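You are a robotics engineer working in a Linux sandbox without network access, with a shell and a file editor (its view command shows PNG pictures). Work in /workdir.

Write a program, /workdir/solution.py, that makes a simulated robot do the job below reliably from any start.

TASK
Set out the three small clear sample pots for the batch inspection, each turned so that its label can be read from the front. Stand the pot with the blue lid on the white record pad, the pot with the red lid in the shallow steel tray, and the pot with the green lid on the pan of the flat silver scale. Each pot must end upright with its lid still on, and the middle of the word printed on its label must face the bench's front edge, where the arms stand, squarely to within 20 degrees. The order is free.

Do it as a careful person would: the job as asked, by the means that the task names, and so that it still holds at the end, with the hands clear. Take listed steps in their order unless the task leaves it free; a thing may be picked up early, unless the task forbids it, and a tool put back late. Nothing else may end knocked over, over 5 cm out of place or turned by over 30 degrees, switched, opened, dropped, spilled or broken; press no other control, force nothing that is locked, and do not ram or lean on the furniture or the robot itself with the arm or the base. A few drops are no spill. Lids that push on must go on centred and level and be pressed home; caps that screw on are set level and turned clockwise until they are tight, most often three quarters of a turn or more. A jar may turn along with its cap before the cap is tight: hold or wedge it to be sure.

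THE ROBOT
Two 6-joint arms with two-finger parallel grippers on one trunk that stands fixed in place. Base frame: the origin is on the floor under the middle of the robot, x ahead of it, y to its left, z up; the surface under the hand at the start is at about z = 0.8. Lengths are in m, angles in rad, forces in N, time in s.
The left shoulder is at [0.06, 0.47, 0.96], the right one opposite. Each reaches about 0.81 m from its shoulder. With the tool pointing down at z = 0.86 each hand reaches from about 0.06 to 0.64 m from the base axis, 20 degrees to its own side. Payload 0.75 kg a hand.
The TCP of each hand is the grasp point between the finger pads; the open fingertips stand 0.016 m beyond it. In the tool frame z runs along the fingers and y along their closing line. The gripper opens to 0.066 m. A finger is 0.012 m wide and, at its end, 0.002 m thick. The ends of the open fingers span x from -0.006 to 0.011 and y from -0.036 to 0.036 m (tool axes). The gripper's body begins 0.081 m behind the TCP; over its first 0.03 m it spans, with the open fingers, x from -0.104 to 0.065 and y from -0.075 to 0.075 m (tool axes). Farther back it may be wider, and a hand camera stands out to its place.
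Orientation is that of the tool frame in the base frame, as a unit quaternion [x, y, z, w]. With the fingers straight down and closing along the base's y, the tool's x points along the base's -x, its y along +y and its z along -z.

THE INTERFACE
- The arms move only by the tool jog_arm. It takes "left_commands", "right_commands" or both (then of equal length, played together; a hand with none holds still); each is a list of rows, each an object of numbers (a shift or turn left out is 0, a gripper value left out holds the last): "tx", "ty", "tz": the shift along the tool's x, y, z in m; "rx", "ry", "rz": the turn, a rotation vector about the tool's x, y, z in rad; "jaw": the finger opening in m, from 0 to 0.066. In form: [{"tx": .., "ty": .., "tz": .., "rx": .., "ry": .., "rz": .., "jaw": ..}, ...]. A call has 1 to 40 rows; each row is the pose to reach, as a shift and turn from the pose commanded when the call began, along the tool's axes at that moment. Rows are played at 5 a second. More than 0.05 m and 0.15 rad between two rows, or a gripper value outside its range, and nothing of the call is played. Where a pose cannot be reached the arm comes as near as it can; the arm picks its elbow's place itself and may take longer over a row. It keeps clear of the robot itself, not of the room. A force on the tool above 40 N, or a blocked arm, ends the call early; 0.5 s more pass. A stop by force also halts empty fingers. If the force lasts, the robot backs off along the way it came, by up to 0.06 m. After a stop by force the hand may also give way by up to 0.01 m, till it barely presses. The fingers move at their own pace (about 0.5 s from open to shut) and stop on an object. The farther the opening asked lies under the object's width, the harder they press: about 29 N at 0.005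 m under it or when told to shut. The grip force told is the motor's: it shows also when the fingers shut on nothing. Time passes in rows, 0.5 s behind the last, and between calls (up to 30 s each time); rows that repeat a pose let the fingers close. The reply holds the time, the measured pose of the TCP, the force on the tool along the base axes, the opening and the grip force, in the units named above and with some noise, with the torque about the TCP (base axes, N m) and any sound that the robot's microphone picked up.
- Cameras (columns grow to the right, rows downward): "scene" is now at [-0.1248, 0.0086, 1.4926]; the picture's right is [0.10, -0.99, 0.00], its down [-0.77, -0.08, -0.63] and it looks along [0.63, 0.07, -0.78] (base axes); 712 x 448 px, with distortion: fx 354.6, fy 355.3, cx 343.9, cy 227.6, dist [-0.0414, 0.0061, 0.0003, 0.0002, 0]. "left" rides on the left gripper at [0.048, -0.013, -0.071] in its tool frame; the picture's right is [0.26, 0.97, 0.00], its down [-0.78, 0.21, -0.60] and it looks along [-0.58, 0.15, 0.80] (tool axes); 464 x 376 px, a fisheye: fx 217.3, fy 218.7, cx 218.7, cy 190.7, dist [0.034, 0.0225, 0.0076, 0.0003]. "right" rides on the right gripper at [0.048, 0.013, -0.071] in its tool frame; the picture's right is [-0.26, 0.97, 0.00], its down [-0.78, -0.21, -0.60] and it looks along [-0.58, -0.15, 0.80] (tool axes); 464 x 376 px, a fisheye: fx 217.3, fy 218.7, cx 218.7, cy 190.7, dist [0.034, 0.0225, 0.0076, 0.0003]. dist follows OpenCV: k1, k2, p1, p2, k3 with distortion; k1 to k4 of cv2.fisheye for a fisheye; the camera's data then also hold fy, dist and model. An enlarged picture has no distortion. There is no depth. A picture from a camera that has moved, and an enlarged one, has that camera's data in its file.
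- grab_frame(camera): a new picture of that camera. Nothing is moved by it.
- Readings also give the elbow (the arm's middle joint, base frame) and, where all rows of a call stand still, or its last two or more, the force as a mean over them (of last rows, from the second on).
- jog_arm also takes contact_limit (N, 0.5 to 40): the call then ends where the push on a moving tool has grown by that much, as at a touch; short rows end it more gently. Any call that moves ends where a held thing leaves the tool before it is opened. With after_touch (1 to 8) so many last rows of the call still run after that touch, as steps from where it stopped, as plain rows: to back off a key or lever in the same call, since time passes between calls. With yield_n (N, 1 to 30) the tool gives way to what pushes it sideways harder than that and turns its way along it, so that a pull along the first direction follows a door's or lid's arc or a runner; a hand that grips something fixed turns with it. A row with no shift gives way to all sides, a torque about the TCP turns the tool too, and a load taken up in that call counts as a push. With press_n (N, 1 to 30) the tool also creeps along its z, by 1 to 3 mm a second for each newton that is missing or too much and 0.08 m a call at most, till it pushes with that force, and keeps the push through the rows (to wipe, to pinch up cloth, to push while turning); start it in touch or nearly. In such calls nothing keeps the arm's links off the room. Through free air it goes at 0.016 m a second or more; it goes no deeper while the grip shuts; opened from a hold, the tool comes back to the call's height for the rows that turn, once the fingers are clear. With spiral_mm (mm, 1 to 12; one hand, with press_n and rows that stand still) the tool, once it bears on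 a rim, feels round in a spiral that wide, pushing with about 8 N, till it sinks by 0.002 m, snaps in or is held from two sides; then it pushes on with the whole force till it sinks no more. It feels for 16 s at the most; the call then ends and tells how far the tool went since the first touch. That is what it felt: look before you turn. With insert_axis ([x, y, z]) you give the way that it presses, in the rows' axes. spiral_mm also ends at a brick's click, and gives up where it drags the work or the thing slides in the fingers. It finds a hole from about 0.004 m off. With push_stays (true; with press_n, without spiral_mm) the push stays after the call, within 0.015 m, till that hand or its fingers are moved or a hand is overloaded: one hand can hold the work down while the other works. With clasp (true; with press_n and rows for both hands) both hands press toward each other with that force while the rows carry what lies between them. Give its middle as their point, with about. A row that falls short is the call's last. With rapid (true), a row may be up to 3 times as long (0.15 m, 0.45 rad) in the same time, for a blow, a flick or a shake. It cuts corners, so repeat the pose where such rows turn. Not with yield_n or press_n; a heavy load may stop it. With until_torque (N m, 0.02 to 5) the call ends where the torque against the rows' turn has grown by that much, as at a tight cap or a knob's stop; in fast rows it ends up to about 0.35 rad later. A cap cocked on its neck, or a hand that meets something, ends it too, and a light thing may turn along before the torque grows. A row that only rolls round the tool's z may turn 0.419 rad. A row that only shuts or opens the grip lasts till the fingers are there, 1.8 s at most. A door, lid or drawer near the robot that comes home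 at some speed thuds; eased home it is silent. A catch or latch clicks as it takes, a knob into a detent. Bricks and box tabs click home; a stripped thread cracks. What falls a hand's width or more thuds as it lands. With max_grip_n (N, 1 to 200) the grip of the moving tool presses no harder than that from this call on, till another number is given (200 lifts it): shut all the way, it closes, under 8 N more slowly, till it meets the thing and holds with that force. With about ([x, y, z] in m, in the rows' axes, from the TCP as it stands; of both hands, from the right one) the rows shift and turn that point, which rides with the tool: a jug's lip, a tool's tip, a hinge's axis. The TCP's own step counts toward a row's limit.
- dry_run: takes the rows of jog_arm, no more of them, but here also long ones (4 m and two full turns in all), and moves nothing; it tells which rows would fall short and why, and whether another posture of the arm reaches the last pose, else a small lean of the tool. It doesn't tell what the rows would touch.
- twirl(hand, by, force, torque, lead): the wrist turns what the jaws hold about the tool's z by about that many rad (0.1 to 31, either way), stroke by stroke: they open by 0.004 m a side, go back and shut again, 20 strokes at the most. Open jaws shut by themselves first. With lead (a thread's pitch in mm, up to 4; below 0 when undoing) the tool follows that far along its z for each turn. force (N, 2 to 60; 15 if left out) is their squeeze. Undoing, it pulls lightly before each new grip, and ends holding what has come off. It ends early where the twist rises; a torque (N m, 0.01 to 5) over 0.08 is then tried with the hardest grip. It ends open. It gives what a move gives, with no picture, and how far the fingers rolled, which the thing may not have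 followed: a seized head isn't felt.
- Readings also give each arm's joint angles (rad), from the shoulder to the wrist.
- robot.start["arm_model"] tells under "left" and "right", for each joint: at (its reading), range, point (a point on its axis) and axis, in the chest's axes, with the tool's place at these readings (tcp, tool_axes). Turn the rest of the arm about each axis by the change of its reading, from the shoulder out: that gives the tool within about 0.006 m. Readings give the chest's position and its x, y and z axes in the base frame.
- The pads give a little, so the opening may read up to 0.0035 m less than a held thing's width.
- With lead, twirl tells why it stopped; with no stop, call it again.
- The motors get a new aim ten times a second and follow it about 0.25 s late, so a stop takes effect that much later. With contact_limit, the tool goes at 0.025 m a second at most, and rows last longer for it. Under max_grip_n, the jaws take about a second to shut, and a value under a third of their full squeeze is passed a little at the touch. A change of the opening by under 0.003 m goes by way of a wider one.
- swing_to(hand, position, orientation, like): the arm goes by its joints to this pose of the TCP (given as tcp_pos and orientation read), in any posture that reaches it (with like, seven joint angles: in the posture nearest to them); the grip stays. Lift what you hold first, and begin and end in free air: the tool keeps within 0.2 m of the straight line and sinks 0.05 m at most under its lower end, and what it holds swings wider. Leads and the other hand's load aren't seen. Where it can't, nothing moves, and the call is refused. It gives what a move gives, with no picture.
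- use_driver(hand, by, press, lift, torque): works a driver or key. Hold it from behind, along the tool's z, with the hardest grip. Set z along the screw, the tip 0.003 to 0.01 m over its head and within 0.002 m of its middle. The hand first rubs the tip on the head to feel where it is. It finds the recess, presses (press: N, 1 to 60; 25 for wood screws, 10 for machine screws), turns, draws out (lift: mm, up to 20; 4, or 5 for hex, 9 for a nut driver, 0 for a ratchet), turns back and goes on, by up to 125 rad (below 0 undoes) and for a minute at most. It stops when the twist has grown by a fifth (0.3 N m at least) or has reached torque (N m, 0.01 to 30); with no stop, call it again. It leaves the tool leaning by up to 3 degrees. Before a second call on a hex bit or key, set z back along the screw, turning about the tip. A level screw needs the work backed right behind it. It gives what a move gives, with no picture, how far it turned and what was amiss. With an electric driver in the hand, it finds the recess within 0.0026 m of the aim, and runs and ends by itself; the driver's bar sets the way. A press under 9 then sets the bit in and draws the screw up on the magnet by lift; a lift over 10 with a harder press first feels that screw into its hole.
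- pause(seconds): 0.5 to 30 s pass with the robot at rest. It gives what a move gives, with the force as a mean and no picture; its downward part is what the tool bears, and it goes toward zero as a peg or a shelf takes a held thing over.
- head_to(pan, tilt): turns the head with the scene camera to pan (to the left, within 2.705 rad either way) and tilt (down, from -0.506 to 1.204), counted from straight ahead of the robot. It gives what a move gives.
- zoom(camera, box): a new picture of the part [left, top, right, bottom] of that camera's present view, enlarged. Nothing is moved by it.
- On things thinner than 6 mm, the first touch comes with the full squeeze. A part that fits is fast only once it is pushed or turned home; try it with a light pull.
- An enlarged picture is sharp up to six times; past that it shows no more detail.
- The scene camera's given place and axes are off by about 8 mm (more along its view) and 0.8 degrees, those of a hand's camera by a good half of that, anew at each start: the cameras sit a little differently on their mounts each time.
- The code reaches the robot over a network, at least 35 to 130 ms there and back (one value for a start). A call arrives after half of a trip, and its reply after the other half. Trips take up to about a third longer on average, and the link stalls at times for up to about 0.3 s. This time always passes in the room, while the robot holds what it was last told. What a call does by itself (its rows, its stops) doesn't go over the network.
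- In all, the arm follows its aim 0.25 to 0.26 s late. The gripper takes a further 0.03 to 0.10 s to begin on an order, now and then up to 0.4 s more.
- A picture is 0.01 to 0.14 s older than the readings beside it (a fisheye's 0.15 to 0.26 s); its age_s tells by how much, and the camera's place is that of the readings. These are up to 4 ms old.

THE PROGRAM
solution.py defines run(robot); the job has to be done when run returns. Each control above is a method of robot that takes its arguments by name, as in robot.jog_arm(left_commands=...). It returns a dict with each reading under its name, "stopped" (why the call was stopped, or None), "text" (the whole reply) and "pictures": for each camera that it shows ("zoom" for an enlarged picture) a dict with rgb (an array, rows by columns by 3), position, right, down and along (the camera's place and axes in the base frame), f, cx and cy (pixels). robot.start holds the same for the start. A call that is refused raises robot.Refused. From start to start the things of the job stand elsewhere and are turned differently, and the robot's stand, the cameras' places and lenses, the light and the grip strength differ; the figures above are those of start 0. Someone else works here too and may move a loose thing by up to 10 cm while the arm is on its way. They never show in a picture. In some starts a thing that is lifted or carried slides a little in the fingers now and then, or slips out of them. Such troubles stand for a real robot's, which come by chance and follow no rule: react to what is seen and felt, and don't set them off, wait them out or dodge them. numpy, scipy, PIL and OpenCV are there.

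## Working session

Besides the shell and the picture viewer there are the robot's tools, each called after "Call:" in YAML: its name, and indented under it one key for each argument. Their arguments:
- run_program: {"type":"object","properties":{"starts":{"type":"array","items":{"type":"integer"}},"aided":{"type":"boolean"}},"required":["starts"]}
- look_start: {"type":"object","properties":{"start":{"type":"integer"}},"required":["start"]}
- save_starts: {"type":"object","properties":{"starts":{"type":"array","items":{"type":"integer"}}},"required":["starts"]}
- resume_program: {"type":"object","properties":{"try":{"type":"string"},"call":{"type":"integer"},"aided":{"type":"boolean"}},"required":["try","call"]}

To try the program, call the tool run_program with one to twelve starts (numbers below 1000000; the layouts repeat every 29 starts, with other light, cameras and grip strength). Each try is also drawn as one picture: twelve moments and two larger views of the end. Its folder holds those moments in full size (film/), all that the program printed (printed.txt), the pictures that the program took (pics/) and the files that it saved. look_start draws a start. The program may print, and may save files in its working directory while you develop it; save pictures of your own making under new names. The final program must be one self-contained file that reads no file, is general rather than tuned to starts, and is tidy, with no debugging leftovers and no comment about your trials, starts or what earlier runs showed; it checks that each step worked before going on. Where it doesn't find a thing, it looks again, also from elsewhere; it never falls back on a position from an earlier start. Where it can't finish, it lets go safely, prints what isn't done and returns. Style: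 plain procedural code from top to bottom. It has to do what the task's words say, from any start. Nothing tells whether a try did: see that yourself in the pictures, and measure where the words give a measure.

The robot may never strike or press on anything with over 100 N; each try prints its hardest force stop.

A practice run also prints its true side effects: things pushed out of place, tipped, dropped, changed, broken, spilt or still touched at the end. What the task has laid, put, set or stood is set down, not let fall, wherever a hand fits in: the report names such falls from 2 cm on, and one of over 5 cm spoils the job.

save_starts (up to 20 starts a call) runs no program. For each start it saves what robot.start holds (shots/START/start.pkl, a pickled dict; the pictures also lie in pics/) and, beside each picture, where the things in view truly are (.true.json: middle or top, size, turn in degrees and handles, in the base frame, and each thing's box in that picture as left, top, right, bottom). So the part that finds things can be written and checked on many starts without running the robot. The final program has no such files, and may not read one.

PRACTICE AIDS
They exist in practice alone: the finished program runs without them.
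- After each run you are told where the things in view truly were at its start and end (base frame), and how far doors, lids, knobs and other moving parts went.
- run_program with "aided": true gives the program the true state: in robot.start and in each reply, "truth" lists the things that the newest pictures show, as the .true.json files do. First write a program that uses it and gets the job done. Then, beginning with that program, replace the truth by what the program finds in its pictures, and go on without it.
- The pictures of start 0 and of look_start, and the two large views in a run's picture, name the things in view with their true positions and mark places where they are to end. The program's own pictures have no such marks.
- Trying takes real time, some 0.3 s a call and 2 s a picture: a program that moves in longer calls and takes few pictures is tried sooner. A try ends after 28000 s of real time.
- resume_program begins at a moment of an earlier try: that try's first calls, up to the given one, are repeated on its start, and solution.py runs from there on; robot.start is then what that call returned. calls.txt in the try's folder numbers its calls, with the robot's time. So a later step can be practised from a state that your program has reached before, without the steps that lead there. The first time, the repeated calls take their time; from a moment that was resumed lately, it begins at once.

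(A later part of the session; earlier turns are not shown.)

Call:
run_program:
  starts: [107,115]

```text
start 107: the program ran to its end; ended at 176 s after 125 calls; force stops 0; side effects: none; picture: runs/010_start107/film.png
truly, at the start (base frame, m): retain pot middle [0.53, 0.2, 0.841], turned -35.0 degrees; batch record pad middle [0.366, 0.226, 0.804], turned -28.0 degrees; reject pot middle [0.57, 0.01, 0.841], turned -145.0 degrees; steel tray middle [0.341, 0.049, 0.809], turned -177.0 degrees; quality sample pot middle [0.625, -0.107, 0.841], turned -35.0 degrees; check scale pan top [0.438, -0.21, 0.818], turned -90.0 degrees; check scale middle [0.42, -0.21, 0.809], turned -90.0 degrees; check scale tare button middle [0.334, -0.265, 0.819], slid to -0.0 (shut 0.0, open 0.002); blue pot lid middle [0.53, 0.2, 0.879], turned -35.0 degrees; red pot lid middle [0.57, 0.01, 0.879], turned -145.0 degrees; green pot lid middle [0.625, -0.107, 0.879], turned -35.0 degrees; green capped syringe middle [0.625, 0.22, 0.837], turned -90.0 degrees; grey capped syringe middle [0.625, 0.245, 0.837], turned -90.0 degrees; blue sample rack middle [0.625, 0.27, 0.817], turned -90.0 degrees
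truly, at the end (base frame, m): retain pot middle [0.364, 0.226, 0.849], turned -90.0 degrees; batch record pad middle [0.367, 0.225, 0.804], turned -28.0 degrees; reject pot middle [0.339, 0.054, 0.845], turned -88.0 degrees; steel tray middle [0.341, 0.049, 0.809], turned -177.0 degrees; quality sample pot middle [0.438, -0.21, 0.859], turned -91.0 degrees; check scale pan top [0.438, -0.21, 0.818], turned -90.0 degrees; row lifter switch middle [0.362, -0.645, 0.888], turned to 45.0 degrees (shut -45.0, open 45.0); red emergency stop button middle [0.457, -0.645, 0.907], slid to 0.0 (shut 0.0, open 0.007); blue pot lid middle [0.364, 0.226, 0.887], turned -90.0 degrees; check scale tare button middle [0.334, -0.265, 0.819], slid to -0.0 (shut 0.0, open 0.002); nest stops switch middle [0.362, -0.735, 0.888], turned to -45.0 degrees (shut -45.0, open 45.0); green pot lid middle [0.438, -0.21, 0.897], turned -91.0 degrees; blue reset button middle [0.455, -0.735, 0.885], slid to -0.0 (shut 0.0, open 0.004); check scale middle [0.42, -0.21, 0.809], turned -90.0 degrees; front belt switch middle [0.362, -0.825, 0.888], turned to 0.0 degrees (shut -50.0, open 50.0); pre-inked stamp middle [0.485, 0.72, 0.833], turned -84.0 degrees
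truly, parts that move: check scale tare button slides from 0 (shut) to 2 (open) mm: -0 at the start, -0 to -0 on the way, -0 at the end; green start button slides from 0 (shut) to 4 (open) mm: -0 at the start, -0 to -0 on the way, -0 at the end; row lifter switch turns from -45 (shut) to 45 (open) degrees: 45 at the start, 45 to 45 on the way, 45 at the end; red emergency stop button slides from 0 (shut) to 7 (open) mm: 0 at the start, 0 to 0 on the way, 0 at the end; nest stops switch turns from -45 (shut) to 45 (open) degrees: -45 at the start, -45 to -45 on the way, -45 at the end; blue reset button slides from 0 (shut) to 4 (open) mm: -0 at the start, -0 to -0 on the way, -0 at the end; front belt switch turns from -50 (shut) to 50 (open) degrees: 0 at the start, 0 to 0 on the way, 0 at the end; front conveyor belt slides from -1 (shut) to 1 (open) mm: 0 at the start, 0 to 0 on the way, 0 at the end
transfers: 3

start 115: the program ran to its end; ended at 176 s after 126 calls; force stops 0; side effects: none; picture: runs/010_start115/film.png
truly, at the start (base frame, m): retain pot middle [0.48, 0.2, 0.841], turned -35.0 degrees; batch record pad middle [0.271, 0.207, 0.804], turned -84.0 degrees; reject pot middle [0.52, 0.01, 0.841], turned -145.0 degrees; steel tray middle [0.332, -0.007, 0.809], turned 56.0 degrees; quality sample pot middle [0.575, -0.107, 0.841], turned -35.0 degrees; check scale pan top [0.388, -0.21, 0.818], turned -90.0 degrees; check scale middle [0.37, -0.21, 0.809], turned -90.0 degrees; check scale tare button middle [0.284, -0.265, 0.819], slid to -0.0 (shut 0.0, open 0.002); blue pot lid middle [0.48, 0.2, 0.879], turned -35.0 degrees; red pot lid middle [0.52, 0.01, 0.879], turned -145.0 degrees; green pot lid middle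 [0.575, -0.107, 0.879], turned -35.0 degrees; green capped syringe middle [0.575, 0.22, 0.837], turned -90.0 degrees; grey capped syringe middle [0.575, 0.245, 0.837], turned -90.0 degrees; blue sample rack middle [0.575, 0.27, 0.817], turned -90.0 degrees; syringe middle [0.743, 0.047, 0.884], turned -90.0 degrees
truly, at the end (base frame, m): retain pot middle [0.271, 0.212, 0.849], turned -91.0 degrees; batch record pad middle [0.273, 0.205, 0.804], turned -84.0 degrees; reject pot middle [0.328, -0.004, 0.845], turned -89.0 degrees; steel tray middle [0.332, -0.007, 0.809], turned 56.0 degrees; quality sample pot middle [0.388, -0.215, 0.859], turned -92.0 degrees; check scale pan top [0.388, -0.21, 0.818], turned -90.0 degrees; row lifter switch middle [0.312, -0.645, 0.888], turned to 45.0 degrees (shut -45.0, open 45.0); red emergency stop button middle [0.407, -0.645, 0.907], slid to 0.0 (shut 0.0, open 0.007); blue pot lid middle [0.271, 0.212, 0.887], turned -91.0 degrees; nest stops switch middle [0.312, -0.735, 0.888], turned to -45.0 degrees (shut -45.0, open 45.0); check scale tare button middle [0.284, -0.265, 0.819], slid to -0.0 (shut 0.0, open 0.002); green pot lid middle [0.388, -0.215, 0.897], turned -92.0 degrees; blue reset button middle [0.405, -0.735, 0.885], slid to -0.0 (shut 0.0, open 0.004); check scale middle [0.37, -0.21, 0.809], turned -90.0 degrees; pre-inked stamp middle [0.435, 0.72, 0.833], turned -84.0 degrees; green start button middle [0.53, 0.668, 0.86], slid to -0.0 (shut 0.0, open 0.004)
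truly, parts that move: check scale tare button slides from 0 (shut) to 2 (open) mm: -0 at the start, -0 to -0 on the way, -0 at the end; green start button slides from 0 (shut) to 4 (open) mm: -0 at the start, -0 to -0 on the way, -0 at the end; leak tester lid turns from 0 (shut) to 105 (open) degrees: -0 at the start, -0 to -0 on the way, -0 at the end; row lifter switch turns from -45 (shut) to 45 (open) degrees: 45 at the start, 45 to 45 on the way, 45 at the end; red emergency stop button slides from 0 (shut) to 7 (open) mm: 0 at the start, 0 to 0 on the way, 0 at the end; nest stops switch turns from -45 (shut) to 45 (open) degrees: -45 at the start, -45 to -45 on the way, -45 at the end; blue reset button slides from 0 (shut) to 4 (open) mm: -0 at the start, -0 to -0 on the way, -0 at the end; front belt switch turns from -50 (shut) to 50 (open) degrees: 0 at the start, 0 to 0 on the way, 0 at the end
transfers: 3
```

Call:
run_program:
  starts: [210,211,212,213,216,218,219,220,221,222,224,226]

```text
start 210: the program ran to its end; ended at 171 s after 131 calls; force stops 0; side effects: none; picture: runs/011_start210/film.png
truly, at the start (base frame, m): retain pot middle [0.48, 0.15, 0.841], turned -35.0 degrees; batch record pad middle [0.32, 0.219, 0.804], turned 151.0 degrees; reject pot middle [0.52, -0.04, 0.841], turned -145.0 degrees; steel tray middle [0.337, -0.021, 0.809], turned -112.0 degrees; quality sample pot middle [0.575, -0.157, 0.841], turned -35.0 degrees; check scale pan top [0.388, -0.26, 0.818], turned -90.0 degrees; check scale middle [0.37, -0.26, 0.809], turned -90.0 degrees; blue pot lid middle [0.48, 0.15, 0.879], turned -35.0 degrees; red pot lid middle [0.52, -0.04, 0.879], turned -145.0 degrees; green pot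 lid middle [0.575, -0.157, 0.879], turned -35.0 degrees; check scale tare button middle [0.284, -0.315, 0.819], slid to -0.0 (shut 0.0, open 0.002); green capped syringe middle [0.575, 0.17, 0.837], turned -90.0 degrees; grey capped syringe middle [0.575, 0.195, 0.837], turned -90.0 degrees; blue sample rack middle [0.575, 0.22, 0.817], turned -90.0 degrees; syringe middle [0.733, -0.158, 0.884], turned -90.0 degrees; syringe middle [0.733, -0.227, 0.884], turned -90.0 degrees
truly, at the end (base frame, m): retain pot middle [0.319, 0.214, 0.849], turned -92.0 degrees; batch record pad middle [0.321, 0.218, 0.804], turned 151.0 degrees; reject pot middle [0.331, -0.024, 0.845], turned -92.0 degrees; steel tray middle [0.337, -0.021, 0.809], turned -112.0 degrees; quality sample pot middle [0.387, -0.261, 0.859], turned -91.0 degrees; check scale pan top [0.388, -0.26, 0.818], turned -90.0 degrees; green pot lid middle [0.387, -0.261, 0.897], turned -91.0 degrees; check scale tare button middle [0.284, -0.315, 0.819], slid to -0.0 (shut 0.0, open 0.002); row lifter switch middle [0.312, -0.695, 0.888], turned to 45.0 degrees (shut -45.0, open 45.0); red emergency stop button middle [0.407, -0.695, 0.907], slid to 0.0 (shut 0.0, open 0.007); blue pot lid middle [0.319, 0.214, 0.887], turned -92.0 degrees; check scale middle [0.37, -0.26, 0.809], turned -90.0 degrees; nest stops switch middle [0.312, -0.785, 0.888], turned to -45.0 degrees (shut -45.0, open 45.0); pre-inked stamp middle [0.435, 0.67, 0.833], turned -84.0 degrees; green start button middle [0.53, 0.618, 0.86], slid to -0.0 (shut 0.0, open 0.004); blue reset button middle [0.405, -0.785, 0.885], slid to -0.0 (shut 0.0, open 0.004)
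truly, parts that move: check scale tare button slides from 0 (shut) to 2 (open) mm: -0 at the start, -0 to -0 on the way, -0 at the end; row lifter switch turns from -45 (shut) to 45 (open) degrees: 45 at the start, 45 to 45 on the way, 45 at the end; red emergency stop button slides from 0 (shut) to 7 (open) mm: 0 at the start, 0 to 0 on the way, 0 at the end; leak tester lid turns from 0 (shut) to 105 (open) degrees: -0 at the start, -0 to -0 on the way, -0 at the end; nest stops switch turns from -45 (shut) to 45 (open) degrees: -45 at the start, -45 to -45 on the way, -45 at the end; green start button slides from 0 (shut) to 4 (open) mm: -0 at the start, -0 to -0 on the way, -0 at the end; blue reset button slides from 0 (shut) to 4 (open) mm: -0 at the start, -0 to -0 on the way, -0 at the end; front conveyor belt slides from -1 (shut) to 1 (open) mm: 0 at the start, 0 to 0 on the way, 0 at the end
transfers: 3

start 211: the program ran to its end; ended at 169 s after 128 calls; force stops 0; side effects: none; picture: runs/011_start211/film.png
truly, at the start (base frame, m): retain pot middle [0.48, 0.1, 0.841], turned -35.0 degrees; batch record pad middle [0.314, 0.05, 0.804], turned 4.0 degrees; reject pot middle [0.52, -0.09, 0.841], turned -145.0 degrees; steel tray middle [0.311, -0.118, 0.809], turned -163.0 degrees; quality sample pot middle [0.575, -0.207, 0.841], turned -35.0 degrees; check scale pan top [0.388, -0.31, 0.818], turned -90.0 degrees; blue pot lid middle [0.48, 0.1, 0.879], turned -35.0 degrees; red pot lid middle [0.52, -0.09, 0.879], turned -145.0 degrees; check scale middle [0.37, -0.31, 0.809], turned -90.0 degrees; green capped syringe middle [0.575, 0.12, 0.837], turned -90.0 degrees; green pot lid middle [0.575, -0.207,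 0.879], turned -35.0 degrees; grey capped syringe middle [0.575, 0.145, 0.837], turned -90.0 degrees; check scale tare button middle [0.284, -0.365, 0.819], slid to -0.0 (shut 0.0, open 0.002); blue sample rack middle [0.575, 0.17, 0.817], turned -90.0 degrees; syringe middle [0.733, -0.311, 0.884], turned -90.0 degrees; syringe middle [0.733, -0.276, 0.884], turned -90.0 degrees
truly, at the end (base frame, m): retain pot middle [0.318, 0.048, 0.849], turned -89.0 degrees; batch record pad middle [0.314, 0.049, 0.804], turned 4.0 degrees; reject pot middle [0.31, -0.11, 0.845], turned -91.0 degrees; steel tray middle [0.311, -0.118, 0.809], turned -163.0 degrees; quality sample pot middle [0.387, -0.304, 0.859], turned -90.0 degrees; check scale pan top [0.388, -0.31, 0.818], turned -90.0 degrees; green pot lid middle [0.387, -0.304, 0.897], turned -90.0 degrees; check scale tare button middle [0.284, -0.365, 0.819], slid to -0.0 (shut 0.0, open 0.002); check scale middle [0.37, -0.31, 0.809], turned -90.0 degrees; row lifter switch middle [0.312, -0.745, 0.888], turned to 45.0 degrees (shut -45.0, open 45.0); pre-inked stamp middle [0.435, 0.62, 0.833], turned -84.0 degrees; red emergency stop button middle [0.407, -0.745, 0.907], slid to 0.0 (shut 0.0, open 0.007); green start button middle [0.53, 0.568, 0.86], slid to -0.0 (shut 0.0, open 0.004); leak tester lid middle [0.576, 0.64, 0.914], turned to -0.0 degrees (shut 0.0, open 105.0); red pot lid middle [0.31, -0.11, 0.883], turned -91.0 degrees; nest stops switch middle [0.312, -0.835, 0.888], turned to -45.0 degrees (shut -45.0, open 45.0)
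truly, parts that move: check scale tare button slides from 0 (shut) to 2 (open) mm: -0 at the start, -0 to -0 on the way, -0 at the end; row lifter switch turns from -45 (shut) to 45 (open) degrees: 45 at the start, 45 to 45 on the way, 45 at the end; red emergency stop button slides from 0 (shut) to 7 (open) mm: 0 at the start, 0 to 0 on the way, 0 at the end; leak tester lid turns from 0 (shut) to 105 (open) degrees: -0 at the start, -0 to -0 on the way, -0 at the end; nest stops switch turns from -45 (shut) to 45 (open) degrees: -45 at the start, -45 to -45 on the way, -45 at the end; blue reset button slides from 0 (shut) to 4 (open) mm: -0 at the start, -0 to -0 on the way, -0 at the end; green start button slides from 0 (shut) to 4 (open) mm: -0 at the start, -0 to -0 on the way, -0 at the end
transfers: 3

start 212: the program ran to its end; ended at 163 s after 122 calls; force stops 0; side effects: none; picture: runs/011_start212/film.png
truly, at the start (base frame, m): retain pot middle [0.48, 0.1, 0.841], turned -35.0 degrees; batch record pad middle [0.269, 0.122, 0.804], turned -103.0 degrees; reject pot middle [0.52, -0.09, 0.841], turned -145.0 degrees; steel tray middle [0.342, -0.082, 0.809], turned -50.0 degrees; quality sample pot middle [0.575, -0.207, 0.841], turned -35.0 degrees; check scale pan top [0.388, -0.31, 0.818], turned -90.0 degrees; blue pot lid middle [0.48, 0.1, 0.879], turned -35.0 degrees; red pot lid middle [0.52, -0.09, 0.879], turned -145.0 degrees; check scale middle [0.37, -0.31, 0.809], turned -90.0 degrees; green pot lid middle [0.575, -0.207, 0.879], turned -35.0 degrees; check scale tare button middle [0.284, -0.365, 0.819], slid to -0.0 (shut 0.0, open 0.002); green capped syringe middle [0.575, 0.12, 0.837], turned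 -90.0 degrees; grey capped syringe middle [0.575, 0.145, 0.837], turned -90.0 degrees; blue sample rack middle [0.575, 0.17, 0.817], turned -90.0 degrees; syringe middle [0.733, -0.276, 0.884], turned -90.0 degrees; syringe middle [0.743, -0.259, 0.884], turned -90.0 degrees
truly, at the end (base frame, m): retain pot middle [0.273, 0.121, 0.849], turned -90.0 degrees; batch record pad middle [0.269, 0.122, 0.804], turned -103.0 degrees; reject pot middle [0.337, -0.076, 0.845], turned -89.0 degrees; steel tray middle [0.342, -0.082, 0.809], turned -50.0 degrees; quality sample pot middle [0.388, -0.308, 0.859], turned -90.0 degrees; check scale pan top [0.388, -0.31, 0.818], turned -90.0 degrees; green pot lid middle [0.388, -0.308, 0.897], turned -90.0 degrees; check scale tare button middle [0.284, -0.365, 0.819], slid to -0.0 (shut 0.0, open 0.002); check scale middle [0.37, -0.31, 0.809], turned -90.0 degrees; row lifter switch middle [0.312, -0.745, 0.888], turned to 45.0 degrees (shut -45.0, open 45.0); pre-inked stamp middle [0.435, 0.62, 0.833], turned -84.0 degrees; red emergency stop button middle [0.407, -0.745, 0.907], slid to 0.0 (shut 0.0, open 0.007); green start button middle [0.53, 0.568, 0.86], slid to -0.0 (shut 0.0, open 0.004); blue pot lid middle [0.273, 0.121, 0.887], turned -90.0 degrees; leak tester lid middle [0.576, 0.64, 0.914], turned to -0.0 degrees (shut 0.0, open 105.0); nest stops switch middle [0.312, -0.835, 0.888], turned to -45.0 degrees (shut -45.0, open 45.0)
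truly, parts that move: check scale tare button slides from 0 (shut) to 2 (open) mm: -0 at the start, -0 to -0 on the way, -0 at the end; green start button slides from 0 (shut) to 4 (open) mm: -0 at the start, -0 to -0 on the way, -0 at the end; row lifter switch turns from -45 (shut) to 45 (open) degrees: 45 at the start, 45 to 45 on the way, 45 at the end; red emergency stop button slides from 0 (shut) to 7 (open) mm: 0 at the start, 0 to 0 on the way, 0 at the end; nest stops switch turns from -45 (shut) to 45 (open) degrees: -45 at the start, -45 to -45 on the way, -45 at the end; blue reset button slides from 0 (shut) to 4 (open) mm: -0 at the start, -0 to -0 on the way, -0 at the end; leak tester lid turns from 0 (shut) to 105 (open) degrees: -0 at the start, -0 to -0 on the way, -0 at the end
transfers: 3

start 213: the program ran to its end; ended at 161 s after 122 calls; force stops 0; side effects: none; picture: runs/011_start213/film.png
truly, at the start (base frame, m): retain pot middle [0.48, 0.15, 0.841], turned -35.0 degrees; batch record pad middle [0.338, 0.12, 0.804], turned 101.0 degrees; reject pot middle [0.52, -0.04, 0.841], turned -145.0 degrees; steel tray middle [0.358, -0.098, 0.809], turned -5.0 degrees; quality sample pot middle [0.575, -0.157, 0.841], turned -35.0 degrees; check scale pan top [0.388, -0.26, 0.818], turned -90.0 degrees; check scale middle [0.37, -0.26, 0.809], turned -90.0 degrees; check scale tare button middle [0.284, -0.315, 0.819], slid to -0.0 (shut 0.0, open 0.002); blue pot lid middle [0.48, 0.15, 0.879], turned -35.0 degrees; red pot lid middle [0.52, -0.04, 0.879], turned -145.0 degrees; green pot lid middle [0.575, -0.157, 0.879], turned -35.0 degrees; green capped syringe middle [0.575, 0.17, 0.837], turned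 -90.0 degrees; grey capped syringe middle [0.575, 0.195, 0.837], turned -90.0 degrees; blue sample rack middle [0.575, 0.22, 0.817], turned -90.0 degrees
truly, at the end (base frame, m): retain pot middle [0.336, 0.118, 0.849], turned -89.0 degrees; batch record pad middle [0.339, 0.119, 0.804], turned 101.0 degrees; reject pot middle [0.355, -0.094, 0.845], turned -89.0 degrees; steel tray middle [0.358, -0.098, 0.809], turned -5.0 degrees; quality sample pot middle [0.388, -0.26, 0.859], turned -92.0 degrees; check scale pan top [0.388, -0.26, 0.818], turned -90.0 degrees; row lifter switch middle [0.312, -0.695, 0.888], turned to 45.0 degrees (shut -45.0, open 45.0); check scale tare button middle [0.284, -0.315, 0.819], slid to -0.0 (shut 0.0, open 0.002); green pot lid middle [0.388, -0.26, 0.897], turned -92.0 degrees; red emergency stop button middle [0.407, -0.695, 0.907], slid to 0.0 (shut 0.0, open 0.007); check scale middle [0.37, -0.26, 0.809], turned -90.0 degrees; nest stops switch middle [0.312, -0.785, 0.888], turned to -45.0 degrees (shut -45.0, open 45.0); pre-inked stamp middle [0.435, 0.67, 0.833], turned -84.0 degrees; green start button middle [0.53, 0.618, 0.86], slid to -0.0 (shut 0.0, open 0.004); blue reset button middle [0.405, -0.785, 0.885], slid to -0.0 (shut 0.0, open 0.004); blue pot lid middle [0.336, 0.118, 0.887], turned -89.0 degrees
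truly, parts that move: check scale tare button slides from 0 (shut) to 2 (open) mm: -0 at the start, -0 to -0 on the way, -0 at the end; green start button slides from 0 (shut) to 4 (open) mm: -0 at the start, -0 to -0 on the way, -0 at the end; leak tester lid turns from 0 (shut) to 105 (open) degrees: -0 at the start, -0 to -0 on the way, -0 at the end; row lifter switch turns from -45 (shut) to 45 (open) degrees: 45 at the start, 45 to 45 on the way, 45 at the end; red emergency stop button slides from 0 (shut) to 7 (open) mm: 0 at the start, 0 to 0 on the way, 0 at the end; nest stops switch turns from -45 (shut) to 45 (open) degrees: -45 at the start, -45 to -45 on the way, -45 at the end; blue reset button slides from 0 (shut) to 4 (open) mm: -0 at the start, -0 to -0 on the way, -0 at the end
transfers: 3

start 216: the program ran to its end; ended at 172 s after 131 calls; force stops 0; side effects: none; picture: runs/011_start216/film.png
truly, at the start (base frame, m): retain pot middle [0.48, 0.15, 0.841], turned -35.0 degrees; batch record pad middle [0.363, 0.249, 0.804], turned -87.0 degrees; reject pot middle [0.52, -0.04, 0.841], turned -145.0 degrees; steel tray middle [0.343, -0.058, 0.809], turned 76.0 degrees; quality sample pot middle [0.575, -0.157, 0.841], turned -35.0 degrees; check scale pan top [0.388, -0.26, 0.818], turned -90.0 degrees; blue pot lid middle [0.48, 0.15, 0.879], turned -35.0 degrees; check scale middle [0.37, -0.26, 0.809], turned -90.0 degrees; check scale tare button middle [0.284, -0.315, 0.819], slid to -0.0 (shut 0.0, open 0.002); red pot lid middle [0.52, -0.04, 0.879], turned -145.0 degrees; green pot lid middle [0.575, -0.157, 0.879], turned -35.0 degrees; green capped syringe middle [0.575, 0.17, 0.837], turned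 -90.0 degrees; grey capped syringe middle [0.575, 0.195, 0.837], turned -90.0 degrees; blue sample rack middle [0.575, 0.22, 0.817], turned -90.0 degrees
truly, at the end (base frame, m): retain pot middle [0.365, 0.255, 0.849], turned -90.0 degrees; batch record pad middle [0.365, 0.247, 0.804], turned -87.0 degrees; reject pot middle [0.336, -0.055, 0.845], turned -89.0 degrees; steel tray middle [0.343, -0.058, 0.809], turned 76.0 degrees; quality sample pot middle [0.388, -0.256, 0.859], turned -91.0 degrees; check scale pan top [0.388, -0.26, 0.818], turned -90.0 degrees; check scale tare button middle [0.284, -0.315, 0.819], slid to -0.0 (shut 0.0, open 0.002); row lifter switch middle [0.312, -0.695, 0.888], turned to 45.0 degrees (shut -45.0, open 45.0); green pot lid middle [0.388, -0.256, 0.897], turned -91.0 degrees; blue pot lid middle [0.365, 0.255, 0.887], turned -90.0 degrees; red emergency stop button middle [0.407, -0.695, 0.907], slid to 0.0 (shut 0.0, open 0.007); check scale middle [0.37, -0.26, 0.809], turned -90.0 degrees; pre-inked stamp middle [0.435, 0.67, 0.833], turned -84.0 degrees; nest stops switch middle [0.312, -0.785, 0.888], turned to -45.0 degrees (shut -45.0, open 45.0); green start button middle [0.53, 0.618, 0.86], slid to -0.0 (shut 0.0, open 0.004); blue reset button middle [0.405, -0.785, 0.885], slid to -0.0 (shut 0.0, open 0.004)
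truly, parts that move: check scale tare button slides from 0 (shut) to 2 (open) mm: -0 at the start, -0 to -0 on the way, -0 at the end; green start button slides from 0 (shut) to 4 (open) mm: -0 at the start, -0 to -0 on the way, -0 at the end; row lifter switch turns from -45 (shut) to 45 (open) degrees: 45 at the start, 45 to 45 on the way, 45 at the end; red emergency stop button slides from 0 (shut) to 7 (open) mm: 0 at the start, 0 to 0 on the way, 0 at the end; nest stops switch turns from -45 (shut) to 45 (open) degrees: -45 at the start, -45 to -45 on the way, -45 at the end; blue reset button slides from 0 (shut) to 4 (open) mm: -0 at the start, -0 to -0 on the way, -0 at the end; leak tester lid turns from 0 (shut) to 105 (open) degrees: -0 at the start, -0 to -0 on the way, -0 at the end
transfers: 3

start 218: the program ran to its end; ended at 173 s after 126 calls; force stops 0; side effects: none; picture: runs/011_start218/film.png
truly, at the start (base frame, m): retain pot middle [0.48, 0.1, 0.841], turned -35.0 degrees; batch record pad middle [0.369, 0.23, 0.804], turned 166.0 degrees; reject pot middle [0.52, -0.09, 0.841], turned -145.0 degrees; steel tray middle [0.319, -0.106, 0.809], turned 83.0 degrees; quality sample pot middle [0.575, -0.207, 0.841], turned -35.0 degrees; check scale pan top [0.388, -0.31, 0.818], turned -90.0 degrees; blue pot lid middle [0.48, 0.1, 0.879], turned -35.0 degrees; check scale middle [0.37, -0.31, 0.809], turned -90.0 degrees; green pot lid middle [0.575, -0.207, 0.879], turned -35.0 degrees; check scale tare button middle [0.284, -0.365, 0.819], slid to -0.0 (shut 0.0, open 0.002); red pot lid middle [0.52, -0.09, 0.879], turned -145.0 degrees; green capped syringe middle [0.575, 0.12, 0.837], turned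 -90.0 degrees; grey capped syringe middle [0.575, 0.145, 0.837], turned -90.0 degrees; blue sample rack middle [0.575, 0.17, 0.817], turned -90.0 degrees; syringe middle [0.733, -0.311, 0.884], turned -90.0 degrees; syringe middle [0.733, -0.345, 0.884], turned -90.0 degrees
truly, at the end (base frame, m): retain pot middle [0.369, 0.236, 0.849], turned -89.0 degrees; batch record pad middle [0.37, 0.229, 0.804], turned 166.0 degrees; reject pot middle [0.318, -0.102, 0.845], turned -90.0 degrees; steel tray middle [0.319, -0.106, 0.809], turned 83.0 degrees; quality sample pot middle [0.382, -0.309, 0.859], turned -91.0 degrees; check scale pan top [0.388, -0.31, 0.818], turned -90.0 degrees; green pot lid middle [0.382, -0.309, 0.897], turned -91.0 degrees; check scale tare button middle [0.284, -0.365, 0.819], slid to -0.0 (shut 0.0, open 0.002); blue pot lid middle [0.369, 0.236, 0.887], turned -89.0 degrees; check scale middle [0.37, -0.31, 0.809], turned -90.0 degrees; row lifter switch middle [0.312, -0.745, 0.888], turned to 45.0 degrees (shut -45.0, open 45.0); pre-inked stamp middle [0.435, 0.62, 0.833], turned -84.0 degrees; red emergency stop button middle [0.407, -0.745, 0.907], slid to 0.0 (shut 0.0, open 0.007); green start button middle [0.53, 0.568, 0.86], slid to -0.0 (shut 0.0, open 0.004); leak tester lid middle [0.576, 0.64, 0.914], turned to -0.0 degrees (shut 0.0, open 105.0); red pot lid middle [0.318, -0.102, 0.883], turned -90.0 degrees
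truly, parts that move: check scale tare button slides from 0 (shut) to 2 (open) mm: -0 at the start, -0 to -0 on the way, -0 at the end; red emergency stop button slides from 0 (shut) to 7 (open) mm: 0 at the start, 0 to 0 on the way, 0 at the end; leak tester lid turns from 0 (shut) to 105 (open) degrees: -0 at the start, -0 to -0 on the way, -0 at the end; blue reset button slides from 0 (shut) to 4 (open) mm: -0 at the start, -0 to -0 on the way, -0 at the end; row lifter switch turns from -45 (shut) to 45 (open) degrees: 45 at the start, 45 to 45 on the way, 45 at the end; green start button slides from 0 (shut) to 4 (open) mm: -0 at the start, -0 to -0 on the way, -0 at the end; nest stops switch turns from -45 (shut) to 45 (open) degrees: -45 at the start, -45 to -45 on the way, -45 at the end
transfers: 3

start 219: the program ran to its end; ended at 160 s after 122 calls; force stops 0; side effects: none; picture: runs/011_start219/film.png
truly, at the start (base frame, m): retain pot middle [0.48, 0.1, 0.841], turned -35.0 degrees; batch record pad middle [0.308, 0.082, 0.804], turned -100.0 degrees; reject pot middle [0.52, -0.09, 0.841], turned -145.0 degrees; steel tray middle [0.32, -0.107, 0.809], turned -159.0 degrees; quality sample pot middle [0.575, -0.207, 0.841], turned -35.0 degrees; check scale pan top [0.388, -0.31, 0.818], turned -90.0 degrees; blue pot lid middle [0.48, 0.1, 0.879], turned -35.0 degrees; red pot lid middle [0.52, -0.09, 0.879], turned -145.0 degrees; green capped syringe middle [0.575, 0.12, 0.837], turned -90.0 degrees; grey capped syringe middle [0.575, 0.145, 0.837], turned -90.0 degrees; blue sample rack middle [0.575, 0.17, 0.817], turned -90.0 degrees; check scale middle [0.37, -0.31, 0.809], turned -90.0 degrees; check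 scale tare button middle [0.284, -0.365, 0.819], slid to -0.0 (shut 0.0, open 0.002); green pot lid middle [0.575, -0.207, 0.879], turned -35.0 degrees; syringe middle [0.733, 0.067, 0.884], turned -90.0 degrees; syringe middle [0.733, -0.001, 0.884], turned -90.0 degrees
truly, at the end (base frame, m): retain pot middle [0.311, 0.079, 0.849], turned -90.0 degrees; batch record pad middle [0.308, 0.082, 0.804], turned -100.0 degrees; reject pot middle [0.309, -0.109, 0.845], turned -90.0 degrees; steel tray middle [0.32, -0.107, 0.809], turned -159.0 degrees; quality sample pot middle [0.39, -0.309, 0.859], turned -90.0 degrees; check scale pan top [0.388, -0.31, 0.818], turned -90.0 degrees; green pot lid middle [0.39, -0.309, 0.897], turned -90.0 degrees; check scale tare button middle [0.284, -0.365, 0.819], slid to -0.0 (shut 0.0, open 0.002); check scale middle [0.37, -0.31, 0.809], turned -90.0 degrees; row lifter switch middle [0.312, -0.745, 0.888], turned to 45.0 degrees (shut -45.0, open 45.0); pre-inked stamp middle [0.435, 0.62, 0.833], turned -84.0 degrees; red emergency stop button middle [0.407, -0.745, 0.907], slid to 0.0 (shut 0.0, open 0.007); green start button middle [0.53, 0.568, 0.86], slid to -0.0 (shut 0.0, open 0.004); leak tester lid middle [0.576, 0.64, 0.914], turned to -0.0 degrees (shut 0.0, open 105.0); nest stops switch middle [0.312, -0.835, 0.888], turned to -45.0 degrees (shut -45.0, open 45.0); red pot lid middle [0.309, -0.109, 0.883], turned -90.0 degrees
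truly, parts that move: check scale tare button slides from 0 (shut) to 2 (open) mm: -0 at the start, -0 to -0 on the way, -0 at the end; green start button slides from 0 (shut) to 4 (open) mm: -0 at the start, -0 to -0 on the way, -0 at the end; leak tester lid turns from 0 (shut) to 105 (open) degrees: -0 at the start, -0 to -0 on the way, -0 at the end; row lifter switch turns from -45 (shut) to 45 (open) degrees: 45 at the start, 45 to 45 on the way, 45 at the end; red emergency stop button slides from 0 (shut) to 7 (open) mm: 0 at the start, 0 to 0 on the way, 0 at the end; nest stops switch turns from -45 (shut) to 45 (open) degrees: -45 at the start, -45 to -45 on the way, -45 at the end; blue reset button slides from 0 (shut) to 4 (open) mm: -0 at the start, -0 to -0 on the way, -0 at the end
transfers: 3

start 220: the program ran to its end; ended at 168 s after 120 calls; force stops 0; side effects: none; picture: runs/011_start220/film.png
truly, at the start (base frame, m): retain pot middle [0.48, 0.15, 0.841], turned -35.0 degrees; batch record pad middle [0.283, 0.263, 0.804], turned 48.0 degrees; reject pot middle [0.52, -0.04, 0.841], turned -145.0 degrees; steel tray middle [0.285, -0.059, 0.809], turned -91.0 degrees; quality sample pot middle [0.575, -0.157, 0.841], turned -35.0 degrees; check scale pan top [0.388, -0.26, 0.818], turned -90.0 degrees; blue pot lid middle [0.48, 0.15, 0.879], turned -35.0 degrees; check scale middle [0.37, -0.26, 0.809], turned -90.0 degrees; check scale tare button middle [0.284, -0.315, 0.819], slid to -0.0 (shut 0.0, open 0.002); red pot lid middle [0.52, -0.04, 0.879], turned -145.0 degrees; green pot lid middle [0.575, -0.157, 0.879], turned -35.0 degrees; green capped syringe middle [0.575, 0.17, 0.837], turned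 -90.0 degrees; grey capped syringe middle [0.575, 0.195, 0.837], turned -90.0 degrees; blue sample rack middle [0.575, 0.22, 0.817], turned -90.0 degrees
truly, at the end (base frame, m): retain pot middle [0.286, 0.266, 0.849], turned -90.0 degrees; batch record pad middle [0.284, 0.262, 0.804], turned 48.0 degrees; reject pot middle [0.287, -0.058, 0.845], turned -91.0 degrees; steel tray middle [0.285, -0.059, 0.809], turned -91.0 degrees; quality sample pot middle [0.386, -0.257, 0.859], turned -88.0 degrees; check scale pan top [0.388, -0.26, 0.818], turned -90.0 degrees; blue pot lid middle [0.286, 0.266, 0.887], turned -90.0 degrees; row lifter switch middle [0.312, -0.695, 0.888], turned to 45.0 degrees (shut -45.0, open 45.0); check scale tare button middle [0.284, -0.315, 0.819], slid to -0.0 (shut 0.0, open 0.002); green pot lid middle [0.386, -0.257, 0.897], turned -88.0 degrees; red emergency stop button middle [0.407, -0.695, 0.907], slid to 0.0 (shut 0.0, open 0.007); check scale middle [0.37, -0.26, 0.809], turned -90.0 degrees; nest stops switch middle [0.312, -0.785, 0.888], turned to -45.0 degrees (shut -45.0, open 45.0); pre-inked stamp middle [0.435, 0.67, 0.833], turned -84.0 degrees; green start button middle [0.53, 0.618, 0.86], slid to -0.0 (shut 0.0, open 0.004); blue reset button middle [0.405, -0.785, 0.885], slid to -0.0 (shut 0.0, open 0.004)
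truly, parts that move: check scale tare button slides from 0 (shut) to 2 (open) mm: -0 at the start, -0 to -0 on the way, -0 at the end; green start button slides from 0 (shut) to 4 (open) mm: -0 at the start, -0 to -0 on the way, -0 at the end; leak tester lid turns from 0 (shut) to 105 (open) degrees: -0 at the start, -0 to -0 on the way, -0 at the end; row lifter switch turns from -45 (shut) to 45 (open) degrees: 45 at the start, 45 to 45 on the way, 45 at the end; red emergency stop button slides from 0 (shut) to 7 (open) mm: 0 at the start, 0 to 0 on the way, 0 at the end; nest stops switch turns from -45 (shut) to 45 (open) degrees: -45 at the start, -45 to -45 on the way, -45 at the end; blue reset button slides from 0 (shut) to 4 (open) mm: -0 at the start, -0 to -0 on the way, -0 at the end; front conveyor belt slides from -1 (shut) to 1 (open) mm: 0 at the start, 0 to 0 on the way, 0 at the end
transfers: 3

start 221: the program ran to its end; ended at 172 s after 127 calls; force stops 0; side effects: none; picture: runs/011_start221/film.png
truly, at the start (base frame, m): retain pot middle [0.53, 0.15, 0.841], turned -35.0 degrees; batch record pad middle [0.393, 0.28, 0.804], turned -167.0 degrees; reject pot middle [0.57, -0.04, 0.841], turned -145.0 degrees; steel tray middle [0.399, 0.016, 0.809], turned -76.0 degrees; quality sample pot middle [0.625, -0.157, 0.841], turned -35.0 degrees; check scale pan top [0.438, -0.26, 0.818], turned -90.0 degrees; blue pot lid middle [0.53, 0.15, 0.879], turned -35.0 degrees; check scale middle [0.42, -0.26, 0.809], turned -90.0 degrees; check scale tare button middle [0.334, -0.315, 0.819], slid to -0.0 (shut 0.0, open 0.002); red pot lid middle [0.57, -0.04, 0.879], turned -145.0 degrees; green pot lid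 middle [0.625, -0.157, 0.879], turned -35.0 degrees; green capped syringe middle [0.625, 0.17, 0.837], turned -90.0 degrees; grey capped syringe middle [0.625, 0.195, 0.837], turned -90.0 degrees; blue sample rack middle [0.625, 0.22, 0.817], turned -90.0 degrees
truly, at the end (base frame, m): retain pot middle [0.394, 0.286, 0.849], turned -90.0 degrees; batch record pad middle [0.394, 0.28, 0.804], turned -167.0 degrees; reject pot middle [0.395, 0.017, 0.845], turned -90.0 degrees; steel tray middle [0.399, 0.016, 0.809], turned -77.0 degrees; quality sample pot middle [0.436, -0.256, 0.859], turned -90.0 degrees; check scale pan top [0.438, -0.26, 0.818], turned -90.0 degrees; blue pot lid middle [0.394, 0.286, 0.887], turned -90.0 degrees; row lifter switch middle [0.362, -0.695, 0.888], turned to 45.0 degrees (shut -45.0, open 45.0); check scale tare button middle [0.334, -0.315, 0.819], slid to -0.0 (shut 0.0, open 0.002); green pot lid middle [0.436, -0.256, 0.897], turned -90.0 degrees; red emergency stop button middle [0.457, -0.695, 0.907], slid to 0.0 (shut 0.0, open 0.007); nest stops switch middle [0.362, -0.785, 0.888], turned to -45.0 degrees (shut -45.0, open 45.0); check scale middle [0.42, -0.26, 0.809], turned -90.0 degrees; pre-inked stamp middle [0.485, 0.67, 0.833], turned -84.0 degrees; green start button middle [0.58, 0.618, 0.86], slid to -0.0 (shut 0.0, open 0.004)
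truly, parts that move: check scale tare button slides from 0 (shut) to 2 (open) mm: -0 at the start, -0 to -0 on the way, -0 at the end; green start button slides from 0 (shut) to 4 (open) mm: -0 at the start, -0 to -0 on the way, -0 at the end; row lifter switch turns from -45 (shut) to 45 (open) degrees: 45 at the start, 45 to 45 on the way, 45 at the end; red emergency stop button slides from 0 (shut) to 7 (open) mm: 0 at the start, 0 to 0 on the way, 0 at the end; nest stops switch turns from -45 (shut) to 45 (open) degrees: -45 at the start, -45 to -45 on the way, -45 at the end; blue reset button slides from 0 (shut) to 4 (open) mm: -0 at the start, -0 to -0 on the way, -0 at the end; front conveyor belt slides from -1 (shut) to 1 (open) mm: 0 at the start, 0 to 0 on the way, 0 at the end
transfers: 3

start 222: the program ran to its end; ended at 168 s after 127 calls; force stops 0; side effects: none; picture: runs/011_start222/film.png
truly, at the start (base frame, m): retain pot middle [0.48, 0.2, 0.841], turned -35.0 degrees; batch record pad middle [0.304, 0.199, 0.804], turned 14.0 degrees; reject pot middle [0.52, 0.01, 0.841], turned -145.0 degrees; steel tray middle [0.323, -0.026, 0.809], turned -164.0 degrees; quality sample pot middle [0.575, -0.107, 0.841], turned -35.0 degrees; check scale pan top [0.388, -0.21, 0.818], turned -90.0 degrees; blue pot lid middle [0.48, 0.2, 0.879], turned -35.0 degrees; check scale middle [0.37, -0.21, 0.809], turned -90.0 degrees; red pot lid middle [0.52, 0.01, 0.879], turned -145.0 degrees; check scale tare button middle [0.284, -0.265, 0.819], slid to -0.0 (shut 0.0, open 0.002); green pot lid middle [0.575, -0.107, 0.879], turned -35.0 degrees; green capped syringe middle [0.575, 0.22, 0.837], turned -90.0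 degrees; grey capped syringe middle [0.575, 0.245, 0.837], turned -90.0 degrees; blue sample rack middle [0.575, 0.27, 0.817], turned -90.0 degrees; syringe middle [0.733, 0.064, 0.884], turned -90.0 degrees; syringe middle [0.743, 0.047, 0.884], turned -90.0 degrees
truly, at the end (base frame, m): retain pot middle [0.312, 0.204, 0.849], turned -90.0 degrees; batch record pad middle [0.305, 0.197, 0.804], turned 14.0 degrees; reject pot middle [0.327, -0.021, 0.845], turned -95.0 degrees; steel tray middle [0.323, -0.026, 0.809], turned -165.0 degrees; quality sample pot middle [0.39, -0.21, 0.859], turned -90.0 degrees; check scale pan top [0.388, -0.21, 0.818], turned -90.0 degrees; row lifter switch middle [0.312, -0.645, 0.888], turned to 45.0 degrees (shut -45.0, open 45.0); red emergency stop button middle [0.407, -0.645, 0.907], slid to 0.0 (shut 0.0, open 0.007); check scale tare button middle [0.284, -0.265, 0.819], slid to -0.0 (shut 0.0, open 0.002); blue pot lid middle [0.312, 0.204, 0.887], turned -90.0 degrees; nest stops switch middle [0.312, -0.735, 0.888], turned to -45.0 degrees (shut -45.0, open 45.0); green pot lid middle [0.39, -0.21, 0.897], turned -90.0 degrees; blue reset button middle [0.405, -0.735, 0.885], slid to -0.0 (shut 0.0, open 0.004); check scale middle [0.37, -0.21, 0.809], turned -90.0 degrees; pre-inked stamp middle [0.435, 0.72, 0.833], turned -84.0 degrees; green start button middle [0.53, 0.668, 0.86], slid to -0.0 (shut 0.0, open 0.004)
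truly, parts that move: check scale tare button slides from 0 (shut) to 2 (open) mm: -0 at the start, -0 to -0 on the way, -0 at the end; green start button slides from 0 (shut) to 4 (open) mm: -0 at the start, -0 to -0 on the way, -0 at the end; row lifter switch turns from -45 (shut) to 45 (open) degrees: 45 at the start, 45 to 45 on the way, 45 at the end; red emergency stop button slides from 0 (shut) to 7 (open) mm: 0 at the start, 0 to 0 on the way, 0 at the end; nest stops switch turns from -45 (shut) to 45 (open) degrees: -45 at the start, -45 to -45 on the way, -45 at the end; blue reset button slides from 0 (shut) to 4 (open) mm: -0 at the start, -0 to -0 on the way, -0 at the end; front belt switch turns from -50 (shut) to 50 (open) degrees: 0 at the start, 0 to 0 on the way, 0 at the end; front conveyor belt slides from -1 (shut) to 1 (open) mm: 0 at the start, 0 to 0 on the way, 0 at the end
transfers: 3

start 224: the program ran to its end; ended at 165 s after 123 calls; force stops 0; side effects: none; picture: runs/011_start224/film.png
truly, at the start (base frame, m): retain pot middle [0.48, 0.15, 0.841], turned -35.0 degrees; batch record pad middle [0.315, 0.22, 0.804], turned -74.0 degrees; reject pot middle [0.52, -0.04, 0.841], turned -145.0 degrees; steel tray middle [0.318, -0.009, 0.809], turned -81.0 degrees; quality sample pot middle [0.575, -0.157, 0.841], turned -35.0 degrees; check scale pan top [0.388, -0.26, 0.818], turned -90.0 degrees; blue pot lid middle [0.48, 0.15, 0.879], turned -35.0 degrees; check scale middle [0.37, -0.26, 0.809], turned -90.0 degrees; check scale tare button middle [0.284, -0.315, 0.819], slid to -0.0 (shut 0.0, open 0.002); green pot lid middle [0.575, -0.157, 0.879], turned -35.0 degrees; red pot lid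 middle [0.52, -0.04, 0.879], turned -145.0 degrees; green capped syringe middle [0.575, 0.17, 0.837], turned -90.0 degrees; grey capped syringe middle [0.575, 0.195, 0.837], turned -90.0 degrees; blue sample rack middle [0.575, 0.22, 0.817], turned -90.0 degrees; syringe middle [0.733, -0.227, 0.884], turned -90.0 degrees; syringe middle [0.733, -0.261, 0.884], turned -90.0 degrees
truly, at the end (base frame, m): retain pot middle [0.316, 0.218, 0.849], turned -91.0 degrees; batch record pad middle [0.316, 0.219, 0.804], turned -74.0 degrees; reject pot middle [0.315, -0.013, 0.845], turned -91.0 degrees; steel tray middle [0.318, -0.009, 0.809], turned -81.0 degrees; quality sample pot middle [0.393, -0.257, 0.859], turned -93.0 degrees; check scale pan top [0.388, -0.26, 0.818], turned -90.0 degrees; row lifter switch middle [0.312, -0.695, 0.888], turned to 45.0 degrees (shut -45.0, open 45.0); check scale tare button middle [0.284, -0.315, 0.819], slid to -0.0 (shut 0.0, open 0.002); green pot lid middle [0.393, -0.257, 0.897], turned -93.0 degrees; blue pot lid middle [0.316, 0.218, 0.887], turned -91.0 degrees; red emergency stop button middle [0.407, -0.695, 0.907], slid to 0.0 (shut 0.0, open 0.007); check scale middle [0.37, -0.26, 0.809], turned -90.0 degrees; nest stops switch middle [0.312, -0.785, 0.888], turned to -45.0 degrees (shut -45.0, open 45.0); pre-inked stamp middle [0.435, 0.67, 0.833], turned -84.0 degrees; green start button middle [0.53, 0.618, 0.86], slid to -0.0 (shut 0.0, open 0.004); blue reset button middle [0.405, -0.785, 0.885], slid to -0.0 (shut 0.0, open 0.004)
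truly, parts that move: check scale tare button slides from 0 (shut) to 2 (open) mm: -0 at the start, -0 to -0 on the way, -0 at the end; green start button slides from 0 (shut) to 4 (open) mm: -0 at the start, -0 to -0 on the way, -0 at the end; row lifter switch turns from -45 (shut) to 45 (open) degrees: 45 at the start, 45 to 45 on the way, 45 at the end; red emergency stop button slides from 0 (shut) to 7 (open) mm: 0 at the start, 0 to 0 on the way, 0 at the end; nest stops switch turns from -45 (shut) to 45 (open) degrees: -45 at the start, -45 to -45 on the way, -45 at the end; blue reset button slides from 0 (shut) to 4 (open) mm: -0 at the start, -0 to -0 on the way, -0 at the end; leak tester lid turns from 0 (shut) to 105 (open) degrees: -0 at the start, -0 to -0 on the way, -0 at the end; front conveyor belt slides from -1 (shut) to 1 (open) mm: 0 at the start, 0 to 0 on the way, 0 at the end
transfers: 3

start 226: the program ran to its end; ended at 167 s after 124 calls; force stops 0; side effects: none; picture: runs/011_start226/film.png
truly, at the start (base frame, m): retain pot middle [0.48, 0.1, 0.841], turned -35.0 degrees; batch record pad middle [0.289, 0.137, 0.804], turned -33.0 degrees; reject pot middle [0.52, -0.09, 0.841], turned -145.0 degrees; steel tray middle [0.334, -0.07, 0.809], turned 131.0 degrees; quality sample pot middle [0.575, -0.207, 0.841], turned -35.0 degrees; check scale pan top [0.388, -0.31, 0.818], turned -90.0 degrees; blue pot lid middle [0.48, 0.1, 0.879], turned -35.0 degrees; red pot lid middle [0.52, -0.09, 0.879], turned -145.0 degrees; check scale middle [0.37, -0.31, 0.809], turned -90.0 degrees; green pot lid middle [0.575, -0.207, 0.879], turned -35.0 degrees; check scale tare button middle [0.284, -0.365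, 0.819], slid to -0.0 (shut 0.0, open 0.002); green capped syringe middle [0.575, 0.12, 0.837], turned -90.0 degrees; grey capped syringe middle [0.575, 0.145, 0.837], turned -90.0 degrees; blue sample rack middle [0.575, 0.17, 0.817], turned -90.0 degrees; syringe middle [0.733, -0.277, 0.884], turned -90.0 degrees; syringe middle [0.743, -0.053, 0.884], turned -90.0 degrees
truly, at the end (base frame, m): retain pot middle [0.296, 0.138, 0.849], turned -91.0 degrees; batch record pad middle [0.29, 0.135, 0.804], turned -33.0 degrees; reject pot middle [0.335, -0.069, 0.845], turned -90.0 degrees; steel tray middle [0.334, -0.07, 0.809], turned 131.0 degrees; quality sample pot middle [0.386, -0.308, 0.859], turned -90.0 degrees; check scale pan top [0.388, -0.31, 0.818], turned -90.0 degrees; green pot lid middle [0.386, -0.308, 0.897], turned -90.0 degrees; check scale tare button middle [0.284, -0.365, 0.819], slid to -0.0 (shut 0.0, open 0.002); check scale middle [0.37, -0.31, 0.809], turned -90.0 degrees; row lifter switch middle [0.312, -0.745, 0.888], turned to 45.0 degrees (shut -45.0, open 45.0); pre-inked stamp middle [0.435, 0.62, 0.833], turned -84.0 degrees; red emergency stop button middle [0.407, -0.745, 0.907], slid to 0.0 (shut 0.0, open 0.007); green start button middle [0.53, 0.568, 0.86], slid to -0.0 (shut 0.0, open 0.004); blue pot lid middle [0.296, 0.138, 0.887], turned -91.0 degrees; leak tester lid middle [0.576, 0.64, 0.914], turned to -0.0 degrees (shut 0.0, open 105.0); nest stops switch middle [0.312, -0.835, 0.888], turned to -45.0 degrees (shut -45.0, open 45.0)
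truly, parts that move: check scale tare button slides from 0 (shut) to 2 (open) mm: -0 at the start, -0 to -0 on the way, -0 at the end; green start button slides from 0 (shut) to 4 (open) mm: -0 at the start, -0 to -0 on the way, -0 at the end; leak tester lid turns from 0 (shut) to 105 (open) degrees: -0 at the start, -0 to -0 on the way, -0 at the end; row lifter switch turns from -45 (shut) to 45 (open) degrees: 45 at the start, 45 to 45 on the way, 45 at the end; red emergency stop button slides from 0 (shut) to 7 (open) mm: 0 at the start, 0 to 0 on the way, 0 at the end; nest stops switch turns from -45 (shut) to 45 (open) degrees: -45 at the start, -45 to -45 on the way, -45 at the end; blue reset button slides from 0 (shut) to 4 (open) mm: -0 at the start, -0 to -0 on the way, -0 at the end
transfers: 3
```

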